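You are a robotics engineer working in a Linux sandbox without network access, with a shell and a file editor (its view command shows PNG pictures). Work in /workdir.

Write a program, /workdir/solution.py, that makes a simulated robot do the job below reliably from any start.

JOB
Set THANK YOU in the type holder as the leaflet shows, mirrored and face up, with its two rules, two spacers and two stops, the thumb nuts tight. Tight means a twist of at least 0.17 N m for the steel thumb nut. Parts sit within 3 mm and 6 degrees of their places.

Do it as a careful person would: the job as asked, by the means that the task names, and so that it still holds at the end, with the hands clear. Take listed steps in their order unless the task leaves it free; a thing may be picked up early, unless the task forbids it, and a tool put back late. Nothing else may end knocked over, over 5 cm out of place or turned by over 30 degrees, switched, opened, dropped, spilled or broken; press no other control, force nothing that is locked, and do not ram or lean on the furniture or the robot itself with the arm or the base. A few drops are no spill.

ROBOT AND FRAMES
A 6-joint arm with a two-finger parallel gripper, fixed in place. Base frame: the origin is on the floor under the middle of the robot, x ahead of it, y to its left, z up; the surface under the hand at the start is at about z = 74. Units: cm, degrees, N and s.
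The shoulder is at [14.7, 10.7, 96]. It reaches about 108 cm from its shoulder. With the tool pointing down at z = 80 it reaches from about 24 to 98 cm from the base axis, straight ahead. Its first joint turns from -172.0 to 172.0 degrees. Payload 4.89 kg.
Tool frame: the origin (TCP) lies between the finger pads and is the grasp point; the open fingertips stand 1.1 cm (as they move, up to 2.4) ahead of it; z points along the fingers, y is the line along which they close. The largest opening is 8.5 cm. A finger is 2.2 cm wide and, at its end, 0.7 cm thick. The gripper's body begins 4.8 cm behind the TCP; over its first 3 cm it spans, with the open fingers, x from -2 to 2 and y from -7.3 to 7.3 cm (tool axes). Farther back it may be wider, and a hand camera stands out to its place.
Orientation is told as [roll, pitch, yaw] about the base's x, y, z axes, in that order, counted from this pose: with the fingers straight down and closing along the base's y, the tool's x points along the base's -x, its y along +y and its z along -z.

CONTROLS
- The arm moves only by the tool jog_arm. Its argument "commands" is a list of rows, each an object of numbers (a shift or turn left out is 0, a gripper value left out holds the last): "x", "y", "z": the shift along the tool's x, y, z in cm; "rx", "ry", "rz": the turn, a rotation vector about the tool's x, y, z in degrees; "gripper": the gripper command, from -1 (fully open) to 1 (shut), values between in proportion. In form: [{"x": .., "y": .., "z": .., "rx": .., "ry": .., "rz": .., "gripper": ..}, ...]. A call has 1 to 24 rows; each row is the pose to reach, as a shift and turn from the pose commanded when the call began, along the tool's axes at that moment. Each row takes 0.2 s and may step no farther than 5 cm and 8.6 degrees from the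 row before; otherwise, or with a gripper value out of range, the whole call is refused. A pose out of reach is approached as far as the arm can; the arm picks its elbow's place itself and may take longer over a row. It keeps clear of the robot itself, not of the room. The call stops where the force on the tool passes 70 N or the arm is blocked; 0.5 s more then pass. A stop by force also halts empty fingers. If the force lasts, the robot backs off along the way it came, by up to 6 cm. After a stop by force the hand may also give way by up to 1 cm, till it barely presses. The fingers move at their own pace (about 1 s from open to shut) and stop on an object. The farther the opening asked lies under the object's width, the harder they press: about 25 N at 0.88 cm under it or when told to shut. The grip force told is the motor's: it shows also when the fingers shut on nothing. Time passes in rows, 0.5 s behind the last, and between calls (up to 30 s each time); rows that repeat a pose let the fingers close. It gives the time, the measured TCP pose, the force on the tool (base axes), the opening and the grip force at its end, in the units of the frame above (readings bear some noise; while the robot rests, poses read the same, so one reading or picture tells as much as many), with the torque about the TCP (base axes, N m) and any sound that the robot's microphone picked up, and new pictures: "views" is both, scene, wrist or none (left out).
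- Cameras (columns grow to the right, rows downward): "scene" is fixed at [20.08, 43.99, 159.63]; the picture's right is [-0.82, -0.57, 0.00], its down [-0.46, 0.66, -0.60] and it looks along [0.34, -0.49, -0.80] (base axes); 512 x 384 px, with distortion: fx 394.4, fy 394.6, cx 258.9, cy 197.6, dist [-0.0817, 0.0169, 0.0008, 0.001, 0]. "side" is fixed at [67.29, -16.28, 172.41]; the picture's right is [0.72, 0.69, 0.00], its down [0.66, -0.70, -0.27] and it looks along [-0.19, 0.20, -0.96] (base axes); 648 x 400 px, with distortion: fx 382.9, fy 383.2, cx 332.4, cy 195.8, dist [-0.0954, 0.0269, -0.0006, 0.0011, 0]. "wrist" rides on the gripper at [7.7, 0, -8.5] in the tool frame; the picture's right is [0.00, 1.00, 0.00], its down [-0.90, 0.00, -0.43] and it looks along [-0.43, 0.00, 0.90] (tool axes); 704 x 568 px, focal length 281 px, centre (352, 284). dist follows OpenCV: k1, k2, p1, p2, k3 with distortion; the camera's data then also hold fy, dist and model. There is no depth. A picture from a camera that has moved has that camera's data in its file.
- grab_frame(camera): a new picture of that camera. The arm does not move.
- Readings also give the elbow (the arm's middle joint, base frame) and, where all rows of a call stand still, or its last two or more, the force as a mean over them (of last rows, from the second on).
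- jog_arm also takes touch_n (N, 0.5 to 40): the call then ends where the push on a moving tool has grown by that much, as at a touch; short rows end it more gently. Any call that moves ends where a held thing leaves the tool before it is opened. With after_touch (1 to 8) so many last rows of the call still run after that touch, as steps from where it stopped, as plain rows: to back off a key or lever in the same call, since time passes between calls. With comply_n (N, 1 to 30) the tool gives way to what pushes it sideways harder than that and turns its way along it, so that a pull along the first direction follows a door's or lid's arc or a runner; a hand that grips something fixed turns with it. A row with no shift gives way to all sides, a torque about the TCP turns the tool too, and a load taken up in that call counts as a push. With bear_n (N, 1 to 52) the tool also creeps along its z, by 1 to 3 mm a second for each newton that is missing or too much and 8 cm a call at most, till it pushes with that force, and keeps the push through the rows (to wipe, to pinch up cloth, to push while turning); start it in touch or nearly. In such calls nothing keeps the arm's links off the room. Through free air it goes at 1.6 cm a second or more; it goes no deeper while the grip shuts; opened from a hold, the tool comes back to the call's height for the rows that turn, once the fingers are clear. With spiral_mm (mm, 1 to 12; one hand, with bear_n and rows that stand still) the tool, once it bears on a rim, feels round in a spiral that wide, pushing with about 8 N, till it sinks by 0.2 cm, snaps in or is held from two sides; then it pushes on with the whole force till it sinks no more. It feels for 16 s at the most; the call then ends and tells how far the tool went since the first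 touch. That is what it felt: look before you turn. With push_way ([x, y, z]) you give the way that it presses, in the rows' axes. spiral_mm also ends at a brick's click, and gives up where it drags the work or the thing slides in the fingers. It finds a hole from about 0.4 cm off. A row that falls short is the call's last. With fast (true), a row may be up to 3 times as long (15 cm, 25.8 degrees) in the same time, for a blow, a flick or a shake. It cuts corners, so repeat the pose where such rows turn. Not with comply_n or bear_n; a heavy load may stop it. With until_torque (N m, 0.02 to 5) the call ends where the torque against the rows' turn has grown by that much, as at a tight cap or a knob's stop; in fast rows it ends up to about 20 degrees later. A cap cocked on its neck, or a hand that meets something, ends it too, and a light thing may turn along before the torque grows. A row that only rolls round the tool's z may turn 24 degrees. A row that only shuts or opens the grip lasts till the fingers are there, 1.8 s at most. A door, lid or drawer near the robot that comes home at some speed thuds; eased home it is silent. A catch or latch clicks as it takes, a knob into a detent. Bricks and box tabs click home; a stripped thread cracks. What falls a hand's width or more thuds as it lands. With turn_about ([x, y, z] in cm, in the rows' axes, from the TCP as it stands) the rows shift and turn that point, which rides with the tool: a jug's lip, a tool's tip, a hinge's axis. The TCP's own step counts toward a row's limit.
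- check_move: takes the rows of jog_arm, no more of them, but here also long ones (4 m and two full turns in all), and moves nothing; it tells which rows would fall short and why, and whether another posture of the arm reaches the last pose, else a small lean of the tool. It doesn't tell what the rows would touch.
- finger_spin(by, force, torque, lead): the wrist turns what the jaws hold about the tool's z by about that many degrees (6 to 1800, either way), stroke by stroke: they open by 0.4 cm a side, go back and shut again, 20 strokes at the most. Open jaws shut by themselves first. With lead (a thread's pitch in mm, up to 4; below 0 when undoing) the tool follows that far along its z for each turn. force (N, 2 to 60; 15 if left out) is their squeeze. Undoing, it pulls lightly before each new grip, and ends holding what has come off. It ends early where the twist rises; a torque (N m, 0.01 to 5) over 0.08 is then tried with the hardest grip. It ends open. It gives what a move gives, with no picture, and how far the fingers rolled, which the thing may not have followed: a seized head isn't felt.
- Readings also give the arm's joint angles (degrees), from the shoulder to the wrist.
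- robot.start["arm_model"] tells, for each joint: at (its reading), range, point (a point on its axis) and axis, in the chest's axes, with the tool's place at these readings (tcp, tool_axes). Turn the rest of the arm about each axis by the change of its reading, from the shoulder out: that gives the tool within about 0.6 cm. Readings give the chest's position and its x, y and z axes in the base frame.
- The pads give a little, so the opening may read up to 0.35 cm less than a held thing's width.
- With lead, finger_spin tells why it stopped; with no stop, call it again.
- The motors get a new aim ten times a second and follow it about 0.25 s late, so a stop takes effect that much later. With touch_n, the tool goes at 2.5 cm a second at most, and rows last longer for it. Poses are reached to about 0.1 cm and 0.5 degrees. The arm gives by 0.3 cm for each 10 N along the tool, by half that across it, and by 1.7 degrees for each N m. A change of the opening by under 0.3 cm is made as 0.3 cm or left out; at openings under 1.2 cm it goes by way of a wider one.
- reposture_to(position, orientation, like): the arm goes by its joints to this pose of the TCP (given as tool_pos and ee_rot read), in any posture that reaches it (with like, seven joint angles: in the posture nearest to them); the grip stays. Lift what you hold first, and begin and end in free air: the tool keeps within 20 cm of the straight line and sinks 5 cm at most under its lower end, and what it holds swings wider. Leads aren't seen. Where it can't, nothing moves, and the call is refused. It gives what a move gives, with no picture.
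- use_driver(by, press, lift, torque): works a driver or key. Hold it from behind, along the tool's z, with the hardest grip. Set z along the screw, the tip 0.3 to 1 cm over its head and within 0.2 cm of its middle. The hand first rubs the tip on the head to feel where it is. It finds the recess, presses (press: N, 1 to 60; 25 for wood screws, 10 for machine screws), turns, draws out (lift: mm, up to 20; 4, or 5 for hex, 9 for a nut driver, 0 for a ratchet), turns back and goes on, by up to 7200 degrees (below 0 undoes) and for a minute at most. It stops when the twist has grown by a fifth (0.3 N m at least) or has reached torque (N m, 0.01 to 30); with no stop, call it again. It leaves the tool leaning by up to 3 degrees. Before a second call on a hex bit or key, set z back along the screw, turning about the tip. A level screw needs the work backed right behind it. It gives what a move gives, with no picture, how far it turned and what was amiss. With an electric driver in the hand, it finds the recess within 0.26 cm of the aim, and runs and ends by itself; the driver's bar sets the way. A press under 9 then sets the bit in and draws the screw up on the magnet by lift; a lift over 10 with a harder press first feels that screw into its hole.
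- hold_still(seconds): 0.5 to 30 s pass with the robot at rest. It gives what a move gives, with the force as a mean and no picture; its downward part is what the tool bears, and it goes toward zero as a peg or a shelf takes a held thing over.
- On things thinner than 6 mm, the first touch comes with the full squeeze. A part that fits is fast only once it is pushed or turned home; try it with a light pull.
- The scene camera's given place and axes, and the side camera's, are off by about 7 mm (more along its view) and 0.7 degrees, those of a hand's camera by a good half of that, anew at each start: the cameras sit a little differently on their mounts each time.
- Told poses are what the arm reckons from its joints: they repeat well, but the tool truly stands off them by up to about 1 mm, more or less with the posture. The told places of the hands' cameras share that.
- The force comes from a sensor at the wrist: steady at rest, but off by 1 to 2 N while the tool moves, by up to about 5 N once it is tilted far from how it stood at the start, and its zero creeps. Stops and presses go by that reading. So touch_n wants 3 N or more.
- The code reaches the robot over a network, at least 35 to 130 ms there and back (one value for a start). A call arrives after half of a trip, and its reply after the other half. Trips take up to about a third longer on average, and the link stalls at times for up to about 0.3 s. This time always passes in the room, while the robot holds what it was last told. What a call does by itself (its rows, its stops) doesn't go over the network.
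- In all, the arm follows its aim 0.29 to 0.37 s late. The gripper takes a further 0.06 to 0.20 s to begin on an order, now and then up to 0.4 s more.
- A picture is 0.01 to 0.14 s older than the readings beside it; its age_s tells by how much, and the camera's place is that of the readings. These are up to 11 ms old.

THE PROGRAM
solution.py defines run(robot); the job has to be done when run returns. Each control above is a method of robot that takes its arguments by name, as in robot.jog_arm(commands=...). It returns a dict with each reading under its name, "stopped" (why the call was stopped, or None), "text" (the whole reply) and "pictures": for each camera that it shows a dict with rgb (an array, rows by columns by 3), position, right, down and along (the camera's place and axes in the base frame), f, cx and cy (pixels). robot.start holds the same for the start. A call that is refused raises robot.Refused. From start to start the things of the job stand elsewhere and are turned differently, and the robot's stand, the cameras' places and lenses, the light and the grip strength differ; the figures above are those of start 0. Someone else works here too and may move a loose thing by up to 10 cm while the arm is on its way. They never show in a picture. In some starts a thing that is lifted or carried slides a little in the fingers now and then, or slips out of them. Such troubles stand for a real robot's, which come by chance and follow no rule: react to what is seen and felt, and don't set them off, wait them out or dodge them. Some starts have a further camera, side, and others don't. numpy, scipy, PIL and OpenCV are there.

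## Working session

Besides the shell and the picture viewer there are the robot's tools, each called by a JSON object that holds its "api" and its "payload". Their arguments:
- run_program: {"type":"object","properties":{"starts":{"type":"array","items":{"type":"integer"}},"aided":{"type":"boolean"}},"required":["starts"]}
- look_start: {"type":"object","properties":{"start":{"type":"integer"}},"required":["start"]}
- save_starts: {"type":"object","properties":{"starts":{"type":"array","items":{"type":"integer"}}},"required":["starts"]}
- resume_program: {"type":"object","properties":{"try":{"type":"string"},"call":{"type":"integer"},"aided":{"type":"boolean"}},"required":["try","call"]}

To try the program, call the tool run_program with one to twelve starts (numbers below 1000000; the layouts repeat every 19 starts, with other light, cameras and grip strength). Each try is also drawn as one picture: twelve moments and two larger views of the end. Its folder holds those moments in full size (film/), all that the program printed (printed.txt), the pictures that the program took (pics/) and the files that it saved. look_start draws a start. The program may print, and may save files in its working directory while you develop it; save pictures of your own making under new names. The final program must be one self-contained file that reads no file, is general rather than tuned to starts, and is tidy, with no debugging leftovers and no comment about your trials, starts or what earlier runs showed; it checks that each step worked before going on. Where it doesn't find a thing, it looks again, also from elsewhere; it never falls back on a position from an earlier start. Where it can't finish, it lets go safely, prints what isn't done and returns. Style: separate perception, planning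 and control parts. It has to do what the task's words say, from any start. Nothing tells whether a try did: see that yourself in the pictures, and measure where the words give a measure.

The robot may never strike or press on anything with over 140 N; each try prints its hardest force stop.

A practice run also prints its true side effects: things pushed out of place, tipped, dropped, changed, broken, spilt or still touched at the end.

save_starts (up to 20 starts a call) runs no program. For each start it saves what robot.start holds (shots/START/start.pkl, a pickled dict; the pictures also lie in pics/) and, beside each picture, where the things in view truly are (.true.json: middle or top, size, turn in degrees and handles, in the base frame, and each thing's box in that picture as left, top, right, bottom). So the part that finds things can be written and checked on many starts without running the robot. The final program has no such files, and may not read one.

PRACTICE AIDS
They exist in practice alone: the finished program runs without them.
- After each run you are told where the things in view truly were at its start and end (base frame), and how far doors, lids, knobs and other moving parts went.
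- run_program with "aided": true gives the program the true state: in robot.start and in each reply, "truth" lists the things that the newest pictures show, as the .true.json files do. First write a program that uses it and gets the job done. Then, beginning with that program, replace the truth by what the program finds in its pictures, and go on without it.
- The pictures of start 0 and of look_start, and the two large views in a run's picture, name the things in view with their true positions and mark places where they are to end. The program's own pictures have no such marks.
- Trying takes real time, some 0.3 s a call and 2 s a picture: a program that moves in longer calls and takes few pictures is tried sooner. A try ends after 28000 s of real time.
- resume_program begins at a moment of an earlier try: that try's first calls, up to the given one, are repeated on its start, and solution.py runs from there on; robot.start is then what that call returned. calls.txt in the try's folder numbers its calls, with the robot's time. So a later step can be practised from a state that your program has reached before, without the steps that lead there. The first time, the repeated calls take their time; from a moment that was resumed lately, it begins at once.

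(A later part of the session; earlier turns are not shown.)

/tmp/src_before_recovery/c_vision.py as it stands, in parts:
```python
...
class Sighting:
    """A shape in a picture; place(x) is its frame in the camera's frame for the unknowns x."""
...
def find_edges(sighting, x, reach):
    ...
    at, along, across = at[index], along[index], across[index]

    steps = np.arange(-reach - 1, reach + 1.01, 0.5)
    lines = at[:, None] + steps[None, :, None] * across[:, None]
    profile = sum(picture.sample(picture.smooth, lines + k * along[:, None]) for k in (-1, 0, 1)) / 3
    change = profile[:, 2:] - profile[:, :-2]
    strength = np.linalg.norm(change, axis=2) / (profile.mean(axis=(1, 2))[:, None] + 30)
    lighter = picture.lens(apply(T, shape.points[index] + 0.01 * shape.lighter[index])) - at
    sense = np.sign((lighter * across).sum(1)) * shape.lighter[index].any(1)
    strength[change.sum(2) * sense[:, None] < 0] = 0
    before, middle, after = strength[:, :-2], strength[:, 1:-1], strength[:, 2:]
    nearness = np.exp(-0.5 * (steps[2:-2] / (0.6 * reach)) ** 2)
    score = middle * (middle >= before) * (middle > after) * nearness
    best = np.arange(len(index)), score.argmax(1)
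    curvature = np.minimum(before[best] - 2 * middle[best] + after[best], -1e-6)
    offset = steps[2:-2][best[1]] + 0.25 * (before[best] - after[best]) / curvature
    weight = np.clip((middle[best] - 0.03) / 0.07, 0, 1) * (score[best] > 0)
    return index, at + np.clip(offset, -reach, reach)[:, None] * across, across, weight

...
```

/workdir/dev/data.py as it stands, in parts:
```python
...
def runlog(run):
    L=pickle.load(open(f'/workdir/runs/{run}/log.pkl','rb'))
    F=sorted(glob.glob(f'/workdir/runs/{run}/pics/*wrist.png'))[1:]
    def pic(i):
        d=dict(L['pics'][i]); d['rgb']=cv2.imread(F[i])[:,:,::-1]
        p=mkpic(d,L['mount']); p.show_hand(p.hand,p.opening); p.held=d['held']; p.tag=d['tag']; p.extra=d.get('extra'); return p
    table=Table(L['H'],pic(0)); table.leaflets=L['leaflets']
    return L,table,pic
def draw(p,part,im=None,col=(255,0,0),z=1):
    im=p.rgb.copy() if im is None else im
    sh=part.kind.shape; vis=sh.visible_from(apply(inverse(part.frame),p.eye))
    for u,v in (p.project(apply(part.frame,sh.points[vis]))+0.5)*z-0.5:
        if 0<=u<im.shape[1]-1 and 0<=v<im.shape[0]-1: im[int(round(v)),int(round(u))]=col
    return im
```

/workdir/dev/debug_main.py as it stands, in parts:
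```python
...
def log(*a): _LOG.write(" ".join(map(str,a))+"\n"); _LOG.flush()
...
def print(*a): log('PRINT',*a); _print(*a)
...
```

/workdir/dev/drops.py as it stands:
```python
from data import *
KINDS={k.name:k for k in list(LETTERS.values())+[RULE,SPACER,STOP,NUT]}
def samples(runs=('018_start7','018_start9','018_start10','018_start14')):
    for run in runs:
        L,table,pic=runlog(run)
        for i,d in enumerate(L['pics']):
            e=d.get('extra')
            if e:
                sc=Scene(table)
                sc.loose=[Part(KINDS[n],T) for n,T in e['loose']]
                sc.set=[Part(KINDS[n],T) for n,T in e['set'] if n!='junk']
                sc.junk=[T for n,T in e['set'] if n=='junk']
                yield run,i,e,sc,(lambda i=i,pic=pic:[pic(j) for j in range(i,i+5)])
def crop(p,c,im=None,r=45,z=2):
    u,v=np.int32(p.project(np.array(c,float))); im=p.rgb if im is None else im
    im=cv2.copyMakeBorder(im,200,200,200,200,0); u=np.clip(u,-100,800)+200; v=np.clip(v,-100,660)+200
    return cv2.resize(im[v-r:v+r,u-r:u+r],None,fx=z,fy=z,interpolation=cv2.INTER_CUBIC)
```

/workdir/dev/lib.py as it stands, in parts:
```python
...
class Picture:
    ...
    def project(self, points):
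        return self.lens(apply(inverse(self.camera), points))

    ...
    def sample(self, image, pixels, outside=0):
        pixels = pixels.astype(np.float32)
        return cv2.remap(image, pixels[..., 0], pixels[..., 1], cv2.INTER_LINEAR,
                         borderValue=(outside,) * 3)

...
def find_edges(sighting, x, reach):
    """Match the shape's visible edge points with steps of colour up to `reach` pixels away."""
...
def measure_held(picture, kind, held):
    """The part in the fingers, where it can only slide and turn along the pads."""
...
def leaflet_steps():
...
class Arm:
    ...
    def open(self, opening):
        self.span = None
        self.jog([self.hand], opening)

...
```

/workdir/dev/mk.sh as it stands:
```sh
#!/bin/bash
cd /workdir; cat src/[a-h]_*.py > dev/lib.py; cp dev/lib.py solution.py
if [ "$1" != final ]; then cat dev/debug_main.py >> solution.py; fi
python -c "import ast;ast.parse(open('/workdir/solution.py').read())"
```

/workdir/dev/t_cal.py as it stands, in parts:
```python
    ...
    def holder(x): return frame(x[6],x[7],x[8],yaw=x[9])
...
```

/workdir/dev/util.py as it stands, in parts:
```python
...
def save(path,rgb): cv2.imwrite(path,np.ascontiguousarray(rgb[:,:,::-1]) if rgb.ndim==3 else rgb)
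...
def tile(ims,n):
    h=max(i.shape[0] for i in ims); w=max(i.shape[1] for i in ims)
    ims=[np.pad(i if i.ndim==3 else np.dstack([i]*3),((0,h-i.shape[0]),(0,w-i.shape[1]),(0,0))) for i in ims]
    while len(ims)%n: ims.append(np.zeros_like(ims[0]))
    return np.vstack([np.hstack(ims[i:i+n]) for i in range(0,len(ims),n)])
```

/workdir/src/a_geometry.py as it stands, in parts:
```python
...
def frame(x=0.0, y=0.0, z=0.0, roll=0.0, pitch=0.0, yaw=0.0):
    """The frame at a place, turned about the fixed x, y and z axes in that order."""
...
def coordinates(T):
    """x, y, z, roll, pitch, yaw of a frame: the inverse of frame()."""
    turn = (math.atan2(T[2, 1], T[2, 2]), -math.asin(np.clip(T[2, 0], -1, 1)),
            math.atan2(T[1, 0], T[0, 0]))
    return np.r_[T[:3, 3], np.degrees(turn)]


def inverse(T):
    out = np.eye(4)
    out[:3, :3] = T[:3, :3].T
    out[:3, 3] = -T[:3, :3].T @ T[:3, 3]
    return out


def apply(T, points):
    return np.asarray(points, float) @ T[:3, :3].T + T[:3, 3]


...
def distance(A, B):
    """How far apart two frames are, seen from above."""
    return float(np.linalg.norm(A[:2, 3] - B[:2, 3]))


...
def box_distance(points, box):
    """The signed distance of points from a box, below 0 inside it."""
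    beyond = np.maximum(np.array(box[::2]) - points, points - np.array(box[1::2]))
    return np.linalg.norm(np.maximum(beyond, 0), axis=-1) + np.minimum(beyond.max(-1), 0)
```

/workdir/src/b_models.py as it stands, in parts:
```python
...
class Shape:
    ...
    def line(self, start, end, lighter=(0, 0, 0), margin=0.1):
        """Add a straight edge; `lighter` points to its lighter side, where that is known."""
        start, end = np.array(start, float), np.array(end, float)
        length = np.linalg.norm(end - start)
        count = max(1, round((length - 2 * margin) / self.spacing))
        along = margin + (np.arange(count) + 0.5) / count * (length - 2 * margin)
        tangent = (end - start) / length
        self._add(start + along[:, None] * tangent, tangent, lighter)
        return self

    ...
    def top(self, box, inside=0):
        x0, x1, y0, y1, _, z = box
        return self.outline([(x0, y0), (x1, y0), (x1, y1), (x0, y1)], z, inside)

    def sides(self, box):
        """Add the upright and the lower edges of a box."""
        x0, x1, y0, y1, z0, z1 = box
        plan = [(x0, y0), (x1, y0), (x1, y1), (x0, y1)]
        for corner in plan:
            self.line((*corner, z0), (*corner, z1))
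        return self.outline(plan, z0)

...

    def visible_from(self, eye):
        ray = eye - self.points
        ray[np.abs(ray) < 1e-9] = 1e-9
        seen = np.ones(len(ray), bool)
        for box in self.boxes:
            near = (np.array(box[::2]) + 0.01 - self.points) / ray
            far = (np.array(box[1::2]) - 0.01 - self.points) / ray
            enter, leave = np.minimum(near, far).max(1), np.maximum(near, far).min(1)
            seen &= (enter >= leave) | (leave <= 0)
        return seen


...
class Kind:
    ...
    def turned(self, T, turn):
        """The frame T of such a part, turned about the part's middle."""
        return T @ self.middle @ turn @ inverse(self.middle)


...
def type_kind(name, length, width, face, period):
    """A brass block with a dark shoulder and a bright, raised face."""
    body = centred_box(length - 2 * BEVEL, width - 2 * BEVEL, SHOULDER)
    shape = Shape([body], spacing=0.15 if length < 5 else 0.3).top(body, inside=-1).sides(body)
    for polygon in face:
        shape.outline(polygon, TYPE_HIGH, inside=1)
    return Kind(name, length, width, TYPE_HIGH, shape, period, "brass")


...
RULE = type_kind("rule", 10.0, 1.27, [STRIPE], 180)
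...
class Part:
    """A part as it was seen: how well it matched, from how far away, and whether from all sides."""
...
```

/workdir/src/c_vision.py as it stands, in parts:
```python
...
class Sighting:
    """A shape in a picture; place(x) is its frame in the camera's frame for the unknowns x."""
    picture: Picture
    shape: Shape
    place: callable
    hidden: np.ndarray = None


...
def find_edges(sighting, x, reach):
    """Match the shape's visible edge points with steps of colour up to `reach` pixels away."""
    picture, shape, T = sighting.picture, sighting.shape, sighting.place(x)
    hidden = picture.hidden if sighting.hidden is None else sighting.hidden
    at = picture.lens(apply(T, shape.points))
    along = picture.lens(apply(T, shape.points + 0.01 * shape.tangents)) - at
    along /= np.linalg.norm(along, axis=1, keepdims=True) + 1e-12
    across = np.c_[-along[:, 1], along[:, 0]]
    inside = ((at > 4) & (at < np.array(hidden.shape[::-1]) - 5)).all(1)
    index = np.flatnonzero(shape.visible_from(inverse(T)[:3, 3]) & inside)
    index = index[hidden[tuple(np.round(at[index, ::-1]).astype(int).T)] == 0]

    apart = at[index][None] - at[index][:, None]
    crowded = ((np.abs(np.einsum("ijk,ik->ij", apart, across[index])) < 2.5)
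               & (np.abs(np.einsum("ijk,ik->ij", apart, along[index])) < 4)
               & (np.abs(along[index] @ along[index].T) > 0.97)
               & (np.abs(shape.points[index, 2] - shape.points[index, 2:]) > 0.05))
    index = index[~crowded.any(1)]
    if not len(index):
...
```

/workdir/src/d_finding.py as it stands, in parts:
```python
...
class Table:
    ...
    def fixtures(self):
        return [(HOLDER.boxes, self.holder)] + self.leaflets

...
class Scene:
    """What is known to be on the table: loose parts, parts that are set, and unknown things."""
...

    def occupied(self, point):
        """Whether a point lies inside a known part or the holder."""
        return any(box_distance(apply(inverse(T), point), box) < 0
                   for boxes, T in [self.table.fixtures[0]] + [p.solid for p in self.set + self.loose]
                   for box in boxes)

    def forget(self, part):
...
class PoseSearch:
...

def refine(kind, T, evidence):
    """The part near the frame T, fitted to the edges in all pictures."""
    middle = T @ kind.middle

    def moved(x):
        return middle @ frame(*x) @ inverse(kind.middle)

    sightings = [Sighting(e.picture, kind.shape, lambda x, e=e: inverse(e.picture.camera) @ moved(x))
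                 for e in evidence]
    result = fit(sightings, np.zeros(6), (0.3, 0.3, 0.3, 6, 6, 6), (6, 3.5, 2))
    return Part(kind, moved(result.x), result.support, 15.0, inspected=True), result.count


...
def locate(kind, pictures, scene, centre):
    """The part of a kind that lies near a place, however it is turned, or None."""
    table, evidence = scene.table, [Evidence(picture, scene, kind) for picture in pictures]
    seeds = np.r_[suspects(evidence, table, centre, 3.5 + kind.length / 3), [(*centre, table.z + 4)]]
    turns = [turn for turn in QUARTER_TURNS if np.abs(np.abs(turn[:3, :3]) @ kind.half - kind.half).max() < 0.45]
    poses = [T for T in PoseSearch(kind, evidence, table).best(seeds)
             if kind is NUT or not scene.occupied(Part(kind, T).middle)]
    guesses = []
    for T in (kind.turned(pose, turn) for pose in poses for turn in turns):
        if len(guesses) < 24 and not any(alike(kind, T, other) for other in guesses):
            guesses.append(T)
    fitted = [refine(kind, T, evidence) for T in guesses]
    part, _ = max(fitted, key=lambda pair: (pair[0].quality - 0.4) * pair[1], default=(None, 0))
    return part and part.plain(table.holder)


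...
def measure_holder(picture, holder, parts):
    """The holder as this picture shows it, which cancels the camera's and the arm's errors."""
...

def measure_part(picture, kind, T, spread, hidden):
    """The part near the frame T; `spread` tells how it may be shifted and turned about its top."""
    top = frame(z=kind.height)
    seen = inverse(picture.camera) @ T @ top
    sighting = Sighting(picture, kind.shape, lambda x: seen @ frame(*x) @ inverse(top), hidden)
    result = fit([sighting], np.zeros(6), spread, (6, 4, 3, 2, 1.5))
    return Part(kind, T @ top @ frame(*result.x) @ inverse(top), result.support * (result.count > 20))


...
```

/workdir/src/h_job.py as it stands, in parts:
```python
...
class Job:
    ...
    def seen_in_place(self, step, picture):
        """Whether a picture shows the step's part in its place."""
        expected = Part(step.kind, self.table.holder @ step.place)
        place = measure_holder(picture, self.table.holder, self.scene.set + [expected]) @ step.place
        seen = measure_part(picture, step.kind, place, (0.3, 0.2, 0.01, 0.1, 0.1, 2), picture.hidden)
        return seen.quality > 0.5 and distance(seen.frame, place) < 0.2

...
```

View /workdir/pics/t.png

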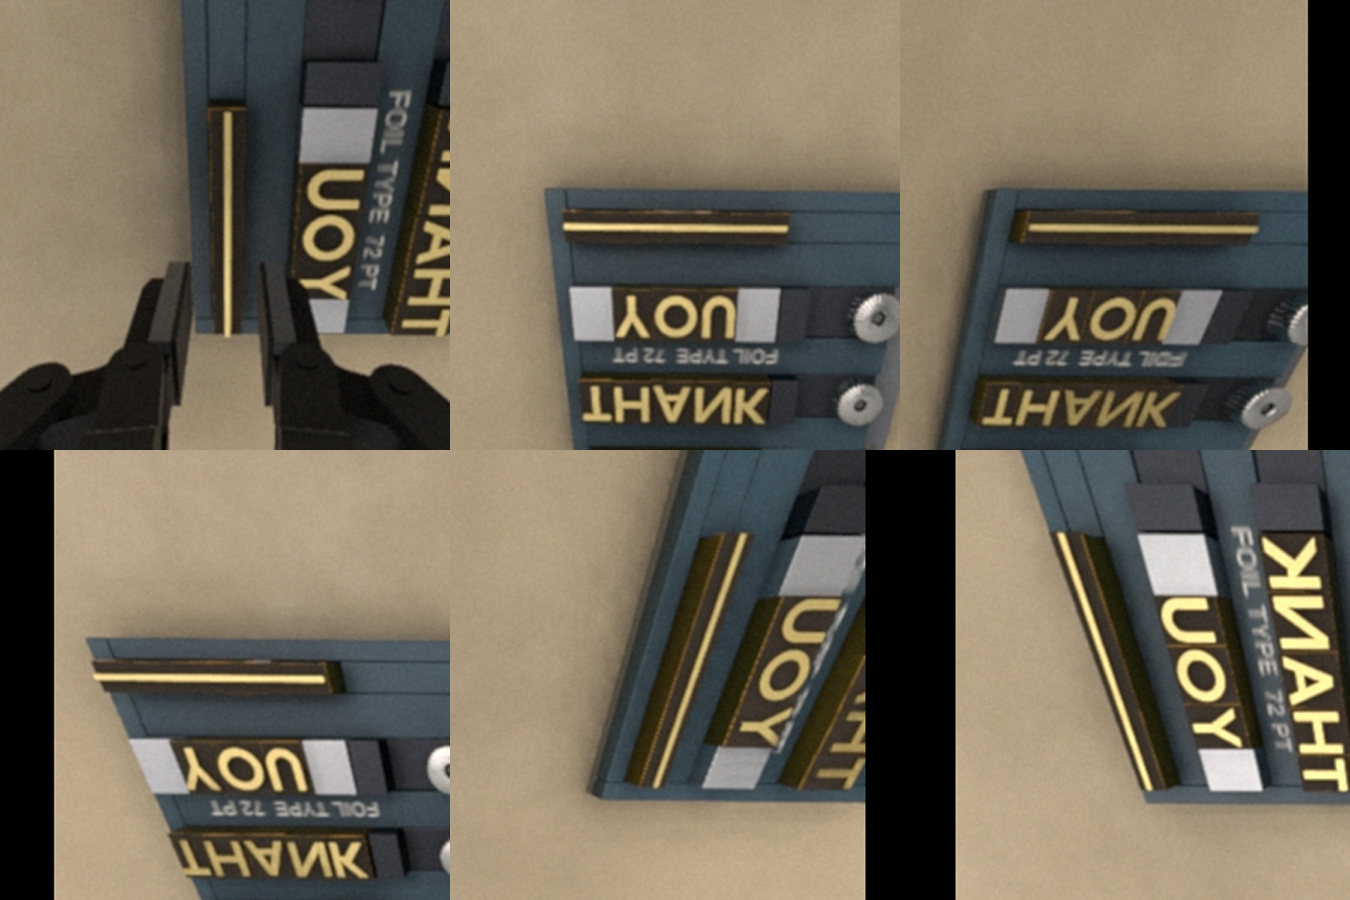

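```bash
cd /workdir; python - <<'E'
def sub(path,a,b,cnt=1):
    s=open(path).read(); assert a in s,(path,a); open(path,'w').write(s.replace(a,b,cnt))
sub('src/b_models.py','''    def visible_from(self, eye):
        ray = eye - self.points
        ray[np.abs(ray) < 1e-9] = 1e-9
        seen = np.ones(len(ray), bool)
        for box in self.boxes:
            near = (np.array(box[::2]) + 0.01 - self.points) / ray
            far = (np.array(box[1::2]) - 0.01 - self.points) / ray
            enter, leave = np.minimum(near, far).max(1), np.maximum(near, far).min(1)
            seen &= (enter >= leave) | (leave <= 0)
        return seen
''','''    def visible_from(self, eye):
        return in_view(self.points, eye, self.boxes)
''')
sub('src/a_geometry.py','''    return np.linalg.norm(np.maximum(beyond, 0), axis=-1) + np.minimum(beyond.max(-1), 0)
''','''    return np.linalg.norm(np.maximum(beyond, 0), axis=-1) + np.minimum(beyond.max(-1), 0)


def in_view(points, eye, boxes):
    """Which points an eye sees past some boxes."""
    ray = eye - points
    ray[np.abs(ray) < 1e-9] = 1e-9
    boxes = np.array(boxes)[:, None]
    near, far = (boxes[..., ::2] + 0.01 - points) / ray, (boxes[..., 1::2] - 0.01 - points) / ray
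    enter, leave = np.minimum(near, far).max(-1), np.maximum(near, far).min(-1)
    return ((enter >= leave) | (leave <= 0)).all(0)
''')
sub('src/c_vision.py','''    hidden: np.ndarray = None
''','''    hidden: np.ndarray = None   # the pixels to leave out
    screens: tuple = ()         # things that may stand before it, each (boxes, frame)
''')
sub('src/c_vision.py','''    index = np.flatnonzero(shape.visible_from(inverse(T)[:3, 3]) & inside)
''','''    for boxes, screen in sighting.screens:
        camera = inverse(screen) @ picture.camera
        inside &= in_view(apply(camera @ T, shape.points), camera[:3, 3], boxes)
    index = np.flatnonzero(shape.visible_from(inverse(T)[:3, 3]) & inside)
''')
sub('src/d_finding.py','''def refine(kind, T, evidence):''','''def refine(kind, T, pictures, scene):''')
sub('src/d_finding.py','''    sightings = [Sighting(e.picture, kind.shape, lambda x, e=e: inverse(e.picture.camera) @ moved(x))
                 for e in evidence]
''','''    screens = scene.screens(T)
    sightings = [Sighting(p, kind.shape, lambda x, p=p: inverse(p.camera) @ moved(x), screens=screens)
                 for p in pictures]
''')
sub('src/d_finding.py','refine(kind, T, evidence) for T','refine(kind, T, pictures, scene) for T')
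sub('src/d_finding.py','''    def occupied(self, point):
        """Whether a point lies inside a known part or the holder."""
        return any(box_distance(apply(inverse(T), point), box) < 0
                   for boxes, T in [self.table.fixtures[0]] + [p.solid for p in self.set + self.loose]
                   for box in boxes)
''','''    def screens(self, T):
        """The holder and the known parts close to a frame, each as (boxes, frame)."""
        close = [p.solid for p in self.set + self.loose if distance(p.frame, T) < 8]
        return self.table.fixtures[:1] + close

    def occupied(self, T):
        """Whether the origin of a frame lies inside a known part or the holder."""
        return any(box_distance((inverse(screen) @ T)[:3, 3], box) < 0
                   for boxes, screen in self.screens(T) for box in boxes)
''')
sub('src/d_finding.py','not scene.occupied(Part(kind, T).middle)','not scene.occupied(T @ kind.middle)')
sub('src/d_finding.py','''def measure_part(picture, kind, T, spread, hidden):''','''def measure_part(picture, kind, T, spread, hidden, screens=()):''')
sub('src/d_finding.py','''seen @ frame(*x) @ inverse(top), hidden)''','''seen @ frame(*x) @ inverse(top), hidden, screens)''')
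sub('src/h_job.py','''(0.3, 0.2, 0.01, 0.1, 0.1, 2), picture.hidden)''','''(0.3, 0.2, 0.01, 0.1, 0.1, 2), picture.hidden,
                            self.scene.screens(place))''')
E
bash dev/mk.sh; cat > dev/t_inplace.py <<'E'
from drops import *
import re
steps=leaflet_steps()
for s in (1,2,3,6):
    run=f'019_start{s}'; L,table,pic=runlog(run); txt=open(f'/workdir/runs/{run}/log.txt').read(); out=[]
    for m in re.finditer(r'look #(\d+) t=\d+\n  measure_holder.*\n  seen_in_place',txt):
        p=pic(int(m.group(1))); step=steps[p.tag]; sc=Scene(table); sc.set=[Part(t.kind,table.holder@t.place) for t in steps[:p.tag]]
        place=measure_holder(p,table.holder,sc.set+[Part(step.kind,table.holder@step.place)])@step.place
        r=measure_part(p,step.kind,place,(0.3,0.2,0.01,0.1,0.1,2),p.hidden,sc.screens(place))
        out.append(f"{step.kind.name}:{distance(r.frame,place):.2f}/{r.quality:.2f}")
    print(*out)
L,table,pic=runlog('019_start3'); sc=Scene(table); sc.set=[Part(t.kind,table.holder@t.place) for t in steps[:15]]
P=[pic(i) for i in range(159,164)]; T=table.holder@steps[15].place
for turn in (frame(),frame(roll=175)):
    r,n=refine(RULE,RULE.turned(T,turn),P,sc); print(coordinates(inverse(T)@r.frame),r.quality,n)
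r=locate(RULE,P,sc,T[:2,3]); print(coordinates(inverse(T)@r.frame),r.quality)
E
cd dev; OMP_NUM_THREADS=1 python t_inplace.py
```

```text
T:0.01/1.00 H:0.04/0.89 A:0.05/0.89 N:0.04/0.89 K:0.04/0.89 spacer:0.04/0.87 Y:0.02/0.87 O:0.03/0.85 U:0.04/0.92 spacer:0.07/0.91 stop:0.07/0.90 stop:0.04/0.88 nut:0.03/1.00 rule:0.03/0.79
T:0.04/0.89 H:0.02/0.84 A:0.02/0.80 N:0.04/0.86 K:0.06/0.87 spacer:0.03/0.80 Y:0.05/0.91 O:0.05/0.85 U:0.04/0.83 spacer:0.02/0.93 stop:0.01/0.84 stop:0.04/0.75 nut:0.02/0.97 nut:0.03/1.00 rule:0.04/0.71 rule:0.05/0.59
T:0.03/0.74 H:0.07/0.83 A:0.06/0.67 N:0.08/0.89 K:0.08/0.73 spacer:0.02/1.00 Y:0.06/0.74 O:0.02/0.75 U:0.03/0.86 spacer:0.05/1.00 stop:0.07/0.88 stop:0.03/0.66 nut:0.01/0.95 rule:0.06/0.59 rule:0.11/0.45 rule:0.03/0.61
T:0.03/0.96 H:0.02/0.98 A:0.03/0.83 N:0.08/0.95 K:0.01/0.94 spacer:0.01/1.00 Y:0.01/0.94 O:0.06/0.87 U:0.06/0.98 spacer:0.05/1.00 stop:0.04/0.80 stop:0.06/0.73 nut:0.04/1.00 rule:0.04/0.73 rule:0.14/0.63
[-0.015  0.056  0.034  0.096  0.106  0.006] 0.6344827586206897 580
[ -0.045   0.07    2.176 175.187  -0.008   0.036] 0.8121546961325967 362
[  -0.02     0.025    0.034    0.669   -0.116 -179.994] 0.6626506024096386
```

```bash
cd /workdir; dev/r <<'E'
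from drops import *
steps=leaflet_steps()
L,table,pic=runlog('019_start3'); sc=Scene(table); sc.set=[Part(t.kind,table.holder@t.place) for t in steps[:15]]
T=table.holder@steps[15].place@frame(-0.015,0.056,0.03)
sh=RULE.shape
for i in (158,159,160,162,163):
    p=pic(i); s=Sighting(p,sh,lambda x:inverse(p.camera)@T,None,sc.screens(T))
    idx,at,ac,w=find_edges(s,None,2); e=((p.project(apply(T,sh.points[idx]))-at)*ac).sum(1)
    print(i,*[f"[{np.round(sh.points[idx][m].mean(0)[1:],2)} n{m.sum()} w{w[m].mean():.1f} e{np.median(e[m]):.1f}]" for k in np.unique(sh.edge[idx]) if (m:=sh.edge[idx]==k).sum()>8])
p=pic(158); ys=np.arange(-1,1.01,0.1); pts=np.array([[(x,y,2.25) for y in ys] for x in np.arange(-4,-1,.1)])
print(np.int32(p.sample(p.smooth,p.project(apply(T,pts))).mean(0).T))
E
```

```text
158 [[-0.61  2.16] n33 w0.9 e0.9] [[0.61 2.16] n31 w0.5 e-1.4] [[-0.12  2.34] n32 w1.0 e-0.8] [[0.12 2.34] n32 w1.0 e-0.1]
159 [[-0.61  2.16] n31 w1.0 e-2.0] [[0.61 2.16] n33 w0.1 e2.0] [[-0.12  2.34] n32 w1.0 e-0.1] [[0.12 2.34] n32 w1.0 e-0.5]
160 [[-0.62  2.16] n29 w0.4 e1.7] [[0.61 2.16] n33 w0.4 e-1.2] [[-0.12  2.34] n32 w1.0 e-0.4] [[0.12 2.34] n32 w1.0 e-0.1]
162 [[-0.61  2.16] n33 w1.0 e0.8] [[0.61 2.16] n33 w1.0 e1.0] [[-0.12  2.34] n32 w1.0 e-0.6] [[0.12 2.34] n32 w1.0 e-0.0]
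163 [[-0.61  2.16] n33 w1.0 e-0.1] [[0.61 2.16] n33 w0.9 e1.9] [[-0.12  2.34] n32 w1.0 e-1.0] [[0.12 2.34] n32 w1.0 e0.1]
[[ 47  46  45  47  52  42  38  38  68 155 181 133  53  37  38  40  35  29  29  30  34]
 [ 53  51  49  43  43  35  33  33  57 136 159 117  45  32  33  34  32  30  34  36  40]
 [ 56  54  50  38  32  27  28  25  36  91 105  76  27  25  28  29  29  31  36  38  42]]
```

```bash
cd /workdir; python - <<'E'
def sub(path,a,b,cnt=1):
    s=open(path).read(); assert a in s,(path,a); open(path,'w').write(s.replace(a,b,cnt))
sub('src/c_vision.py','''    sense = np.sign((lighter * across).sum(1)) * shape.lighter[index].any(1)
    strength[change.sum(2) * sense[:, None] < 0] = 0
''','''    against = change.sum(2) * (lighter * across).sum(1)[:, None] < 0
    strength *= np.maximum(1 - against * np.linalg.norm(shape.lighter[index], axis=1)[:, None], 0)
''')
sub('src/b_models.py','.top(body, inside=-1).sides(body)','.top(body, inside=-0.4).sides(body)')
sub('src/b_models.py','`lighter` points to its lighter side, where that is known.','`lighter` points to its lighter side and is as long as that is sure.')
E
bash dev/mk.sh; cd dev; export OMP_NUM_THREADS=1; python t_inplace.py; cat > t_held.py <<'E'
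from drops import *
import multiprocessing as mp
def one(run):
    cv2.setNumThreads(1)
    L,table,pic=runlog(run); out=[]
    for i,d in enumerate(L['pics']):
        if d['held']:
            p=pic(i); k=KINDS[d['held'][0]]; r=measure_held(p,k,d['held'][1]); c=coordinates(inverse(p.hand@d['held'][1])@r.frame)
            out.append((run,i,k.name,r.quality,*c))
    return out
runs=sys.argv[1:] or [f'019_start{s}' for s in (1,2,3,6)]+[f'012_start{s}' for s in range(1,7)]
with mp.Pool(2) as pool: R=sum(pool.map(one,runs),[])
for name in ('letters','spacer','stop','nut','rule'):
    A=np.array([r[3:] for r in R if r[2]==name or (name=='letters' and len(r[2])==1)])
    print(name,len(A),'q',np.percentile(A[:,0],[0,10,50]),'mean',A[:,[1,2,3,5]].mean(0),'sd',A[:,[1,2,3,5]].std(0))
for r in R:
    if r[3]<0.6 or max(abs(r[4]),abs(r[5]),abs(r[6]))>0.17 or abs(r[8])>2.5: print(r[:3],np.round(r[3:],2))
E
python t_held.py; cat t_det.py
```

```text
T:0.01/1.00 H:0.04/0.96 A:0.04/0.97 N:0.03/0.95 K:0.04/0.96 spacer:0.04/0.87 Y:0.02/0.95 O:0.03/0.97 U:0.05/1.00 spacer:0.07/0.91 stop:0.07/0.90 stop:0.04/0.88 nut:0.03/1.00 rule:0.03/0.97
T:0.04/0.92 H:0.02/0.92 A:0.03/0.89 N:0.04/0.92 K:0.06/0.94 spacer:0.03/0.80 Y:0.05/0.96 O:0.05/0.92 U:0.04/0.90 spacer:0.02/0.93 stop:0.01/0.84 stop:0.04/0.75 nut:0.02/0.97 nut:0.03/1.00 rule:0.06/0.95 rule:0.05/0.92
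T:0.03/0.73 H:0.07/0.81 A:0.06/0.68 N:0.08/0.91 K:0.08/0.76 spacer:0.02/1.00 Y:0.06/0.71 O:0.02/0.77 U:0.03/0.87 spacer:0.05/1.00 stop:0.07/0.88 stop:0.03/0.66 nut:0.01/0.95 rule:0.06/0.69 rule:0.08/0.57 rule:0.04/0.71
T:0.03/0.96 H:0.02/0.98 A:0.03/0.87 N:0.08/0.96 K:0.01/0.96 spacer:0.01/1.00 Y:0.01/0.94 O:0.06/0.90 U:0.06/0.96 spacer:0.05/1.00 stop:0.04/0.80 stop:0.06/0.73 nut:0.04/1.00 rule:0.04/0.92 rule:0.14/0.88
[-0.045 -0.06   0.016 -3.12  -0.014 -0.057] 0.8333333333333334 582
[ -0.045   0.07    2.176 175.187  -0.008   0.036] 0.8121546961325967 362
[ -0.045  -0.074   0.018   3.485   0.006 179.93 ] 0.8367697594501718
letters 76 q [0.816 0.902 0.988] mean [ 0.022  0.014 -0.028  0.555] sd [0.054 0.02  0.069 0.448]
spacer 18 q [0.75  0.782 0.877] mean [ 0.062  0.003 -0.05  -0.083] sd [0.033 0.011 0.062 0.249]
stop 16 q [0.739 0.768 0.83 ] mean [-0.042  0.008  0.071  0.457] sd [0.034 0.018 0.032 0.944]
nut 16 q [0.591 0.596 0.659] mean [ 0.007  0.009  0.    -0.001] sd [0.059 0.015 0.    0.002]
rule 17 q [0.893 0.907 0.957] mean [-0.001  0.011 -0.029  0.128] sd [0.08  0.017 0.09  1.806]
('019_start2', 132, 'nut') [ 0.59  0.06  0.01  0.    0.   -0.   -0.  ]
('019_start3', 197, 'rule') [ 0.95 -0.11 -0.02 -0.01  0.    4.97  0.01]
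('019_start6', 81, 'stop') [ 0.83 -0.03  0.02  0.07  0.    2.98  0.  ]
('019_start6', 118, 'nut') [ 0.59 -0.06  0.03 -0.    0.    0.    0.  ]
('019_start6', 153, 'rule') [ 0.93  0.06  0.03 -0.22  0.    1.82 -0.05]
('019_start6', 154, 'rule') [ 0.96 -0.01 -0.01  0.05  0.   -3.3  -0.01]
('019_start6', 155, 'rule') [ 0.89  0.06  0.   -0.21  0.   -3.67 -0.04]
('012_start1', 57, 'nut') [ 0.6  -0.06  0.02 -0.    0.   -0.   -0.  ]
('012_start3', 31, 'K') [ 0.84  0.16  0.01 -0.21  0.    0.08 -0.  ]
('012_start4', 33, 'Y') [ 0.99 -0.16 -0.   -0.4  -0.    2.06  0.  ]
('012_start4', 57, 'rule') [ 0.96 -0.21  0.02 -0.08  0.   -0.59 -0.01]
from data import *
rows=[]
for i in STARTS:
    H,m,P=survey(i); H[2,3]=74; tb=Table(H,P[0]); TR=truth(i); t0=time.time(); tb.find_leaflets(P); S=Scene(tb); cl=[]
    for j,p in enumerate(P):
        S.update(p,p.eye[:2],28); cl.append(len(S.clutter))
    used=set(); bad=[]
    for f in S.loose:
        d=[np.linalg.norm(c[:2]-f.frame[:2,3]) for n,c,y in TR]; k=int(np.argmin(d)); n,c,y=TR[k]
        ok=d[k]<0.5 and n==f.kind.name and (n=='nut' or abs(wrap(yaw_of(f.frame)-y,f.kind.period))<5)
        loc=apply(inverse(tb.middle),f.frame[:3,3])
        if ok: used.add(k); rows.append((n,d[k],abs(wrap(yaw_of(f.frame)-y,f.kind.period)),f.quality))
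        elif not(f.kind.name in 'EL' and min(np.linalg.norm(loc[:2]-q) for q in ((-15,2.5),(-26.5,-9.5)))<1): bad.append((f.kind.name,round(float(f.quality),2),np.round(loc[:2]).tolist(),round(float(d[k]),1)))
    print(i,round(time.time()-t0,1),len(tb.leaflets),'missing',[(TR[k][0],np.round(apply(inverse(tb.middle),TR[k][1])[:2]).tolist()) for k in range(len(TR)) if k not in used],'bad',bad)
for n in list('THANKYOU')+['rule','stop','spacer','nut']:
    g=np.array([r[1:] for r in rows if r[0]==n]); print(n,len(g),'d',np.percentile(g[:,0],[50,100]),'yaw',np.percentile(g[:,1],[50,100]),'q',np.percentile(g[:,2],[0,50]))
```

```bash
cd /workdir; grep -A26 "look #153 " runs/019_start6/log.txt | grep -v -E "look|measure_holder" | cut -c1-170 | sed 's/  */ /g'; grep -c "tip_in False\|slip_on False\|slide_in False" runs/019_start*/log.txt; cd dev; export OMP_NUM_THREADS=1; (python t_det.py > /tmp/det.txt &) ; python t_loc.py | tr ';' '\n' | awk '/BAD/{print} !/BAD/{printf "%s:%s ",$2,$3}'; cat /tmp/det.txt
```

```text
 measure_held q0.93 [ 0.056 0.035 -0.223 0.001 1.819 -0.052]
 aim [ 0.001 0.013 -0.026 0.106 0.219 -0.154]
 feel [ 0. 0. -0.77] 3.5 -> False P[-6.164 -6.214 1.57 0.099 4.719 -0.131] F[2.3, -0.8, -2.0]
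 feel [ 0. -2.1 0. ] 3.5 -> True P[-4.478 -6.246 1.579 0.099 4.619 -0.231] F[2.1, -0.5, -2.4]
 feel [ 0. 0. -0.65] 3.5 -> True P[-4.592 -6.233 1.04 0.303 0.019 -0.124] F[1.7, -0.8, -2.2]
 feel [ 0. 0. -0.5] 5 -> True P[-4.572 -6.24 0.94 0.203 0.019 -0.127] F[1.8, -0.5, -2.2]
 tip_in False P[-4.572 -6.24 0.94 0.203 0.019 -0.127]
 measure_held q0.96 [-0.015 -0.012 0.049 0.001 -3.3 -0.011]
 aim [ 0.033 0.012 -0.004 0.164 0.019 0.297]
 feel [ 0. 0. -0.79] 3.5 -> False P[-6.148 -6.223 1.594 0.194 4.519 0.35 ] F[1.8, -0.5, -2.2]
 feel [ 0.01 -2.1 0. ] 3.5 -> False P[-4.025 -6.246 1.624 0.194 4.619 0.35 ] F[1.9, -0.1, -2.0]
 feel [ 0. 0. -0.72] 3.5 -> True P[-4.087 -6.237 1.237 0.3 -0.081 0.248] F[1.8, -0.4, -1.9]
 feel [ 0. 0. -0.69] 5 -> True P[-4.107 -6.247 0.947 0.3 -0.081 0.248] F[1.6, -0.3, -1.6]
 tip_in False P[-4.107 -6.247 0.947 0.3 -0.081 0.248]
 measure_held q0.90 [-0.027 0.005 -0.195 0.002 -4.747 -0.035]
 aim [ 0.046 -0.017 -0.063 0.021 0.172 -0.186]
 feel [ 0. 0. -0.73] 3.5 -> False P[-6.065 -6.218 1.57 -0.015 4.672 -0.18 ] F[2.3, -0.5, -2.2]
 feel [ 0. -2.1 0. ] 3.5 -> True P[-4.755 -6.167 1.65 -0.113 4.672 -0.169] F[1.4, 0.2, -2.1]
 feel [ 0. 0. -0.67] 3.5 -> True P[-4.891 -6.258 0.883 0.192 0.073 0.099] F[1.9, 0.0, -2.2]
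 tip_in True P[-4.891 -6.258 0.883 0.192 0.073 0.099]
runs/019_start1/log.txt:0
runs/019_start2/log.txt:0
runs/019_start3/log.txt:2
runs/019_start6/log.txt:3
rule:q0.79 U:q0.93 nut:q0.77 stop:q0.89 nut:q0.62 spacer:q0.83 Y:q0.83 spacer:q0.57 rule:q0.94 stop:q0.85 O:q0.70 U:q0.69 spacer:q0.86 stop:q0.89 nut:q0.82 Y:q0.70 rule:q0.87 rule:q0.82 O:q0.83 stop:q0.74 rule:q0.80 rule:q0.81 nut:q0.78 spacer:q0.86 stop:q0.95 spacer:q0.85 O:q0.88 K:q0.82 stop:q0.94 Y:q0.78 nut:q0.72 stop:q0.75 O:q0.86 U:q0.80 Y:q0.84 nut:q0.76 rule:q0.84 spacer:q0.76 stop:q0.84 nut:q0.61 spacer:q0.83 rule:q0.74 9:74 nut q0.45 d0.29 tilt 162/90 3s BAD
10:44 U q0.58 d3.97 tilt 91/0 3s BAD
```

```bash
cd /workdir; grep -B9 "look #153 " runs/019_start6/log.txt | grep -v -E "look|measure_holder" | cut -c1-170 | sed 's/  */ /g';  dev/r <<'E'
from drops import *
L,table,pic=runlog('019_start6'); ims=[]
for i in (153,154,155):
    p=pic(i); r=measure_held(p,RULE,p.held[1]); print(coordinates(inverse(p.hand)@r.frame),r.quality)
    z=3; im=cv2.resize(np.uint8(255*(p.rgb/255.)**0.7),None,fx=z,fy=z,interpolation=cv2.INTER_CUBIC)
    im=draw(p,r,im,z=z); ims.append(im[170*z:440*z,290*z:415*z])
save('/workdir/pics/t.png',tile(ims,3))
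E
cat /tmp/det.txt
```

```text
 seen_in_place True (array([ 0.046, 0.001, 0. , 0.001, -0.003, -0.019]), 0.75)
STEP rule on the second line's side
 plan_grasp rule q0.88 r37 [ 71.816 -47.421 74.028 0. -0. 159.401] -> hand [ 71.8 -47.4 77.6 0. -0. -20.6] c0.0 span 1.27 final True open 3.0
 plan_grasp rule q0.92 r23 [ 72.136 -47.543 74.028 0. -0. 159.286] -> hand [ 72.1 -47.5 77.6 0. -0. -20.7] c0.0 span 1.27 final True open 3.0
 feel [-0. -0. -3.52] 6 -> False H[30.936 0.052 3.582 -0.1 -0.2 69.219] F[2.0, 0.0, 0.3]
 grip True 1.27 1.27 22.0
[ 0.041  0.035 -3.805  0.001  1.819 -0.052] 0.9316239316239316
[ 0.028  0.023 -3.756  0.001 -1.482 -0.063] 0.9572649572649573
[ 0.09   0.026 -3.967  0.004 -5.146 -0.106] 0.8925619834710744
0 8.6 2 missing [] bad []
1 12.4 2 missing [] bad []
2 5.0 2 missing [] bad []
4 9.6 2 missing [] bad []
5 9.5 2 missing [] bad []
6 13.5 2 missing [('rule', [39.0, -0.0])] bad [('rule', 0.57, [40.0, 0.0], 0.7)]
8 7.1 2 missing [] bad []
10 8.8 2 missing [] bad [('L', 0.58, [-3.0, 9.0], 2.7), ('L', 0.57, [-7.0, 9.0], 3.4)]
11 11.0 2 missing [] bad []
13 10.7 2 missing [('rule', [13.0, -1.0])] bad [('rule', 0.63, [14.0, -2.0], 0.9)]
15 4.5 2 missing [] bad []
17 4.4 2 missing [('U', [-19.0, -29.0])] bad []
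T 12 d [0.083 0.151] yaw [0.247 1.276] q [0.738 0.89 ]
H 12 d [0.068 0.191] yaw [0.465 0.751] q [0.762 0.9  ]
A 12 d [0.055 0.194] yaw [0.237 0.421] q [0.823 0.917]
N 12 d [0.068 0.145] yaw [0.31  0.578] q [0.689 0.936]
K 12 d [0.089 0.185] yaw [0.247 1.517] q [0.804 0.906]
Y 12 d [0.081 0.188] yaw [0.173 0.989] q [0.809 0.889]
O 12 d [0.068 0.208] yaw [0.275 0.972] q [0.758 0.908]
U 11 d [0.048 0.17 ] yaw [0.385 0.9  ] q [0.788 0.921]
rule 22 d [0.045 0.159] yaw [0.261 0.52 ] q [0.812 0.931]
stop 24 d [0.061 0.192] yaw [0.197 0.587] q [0.765 0.865]
spacer 24 d [0.073 0.208] yaw [0.292 0.673] q [0.727 0.85 ]
nut 24 d [0.067 0.188] yaw [0.    0.001] q [0.701 0.841]
```

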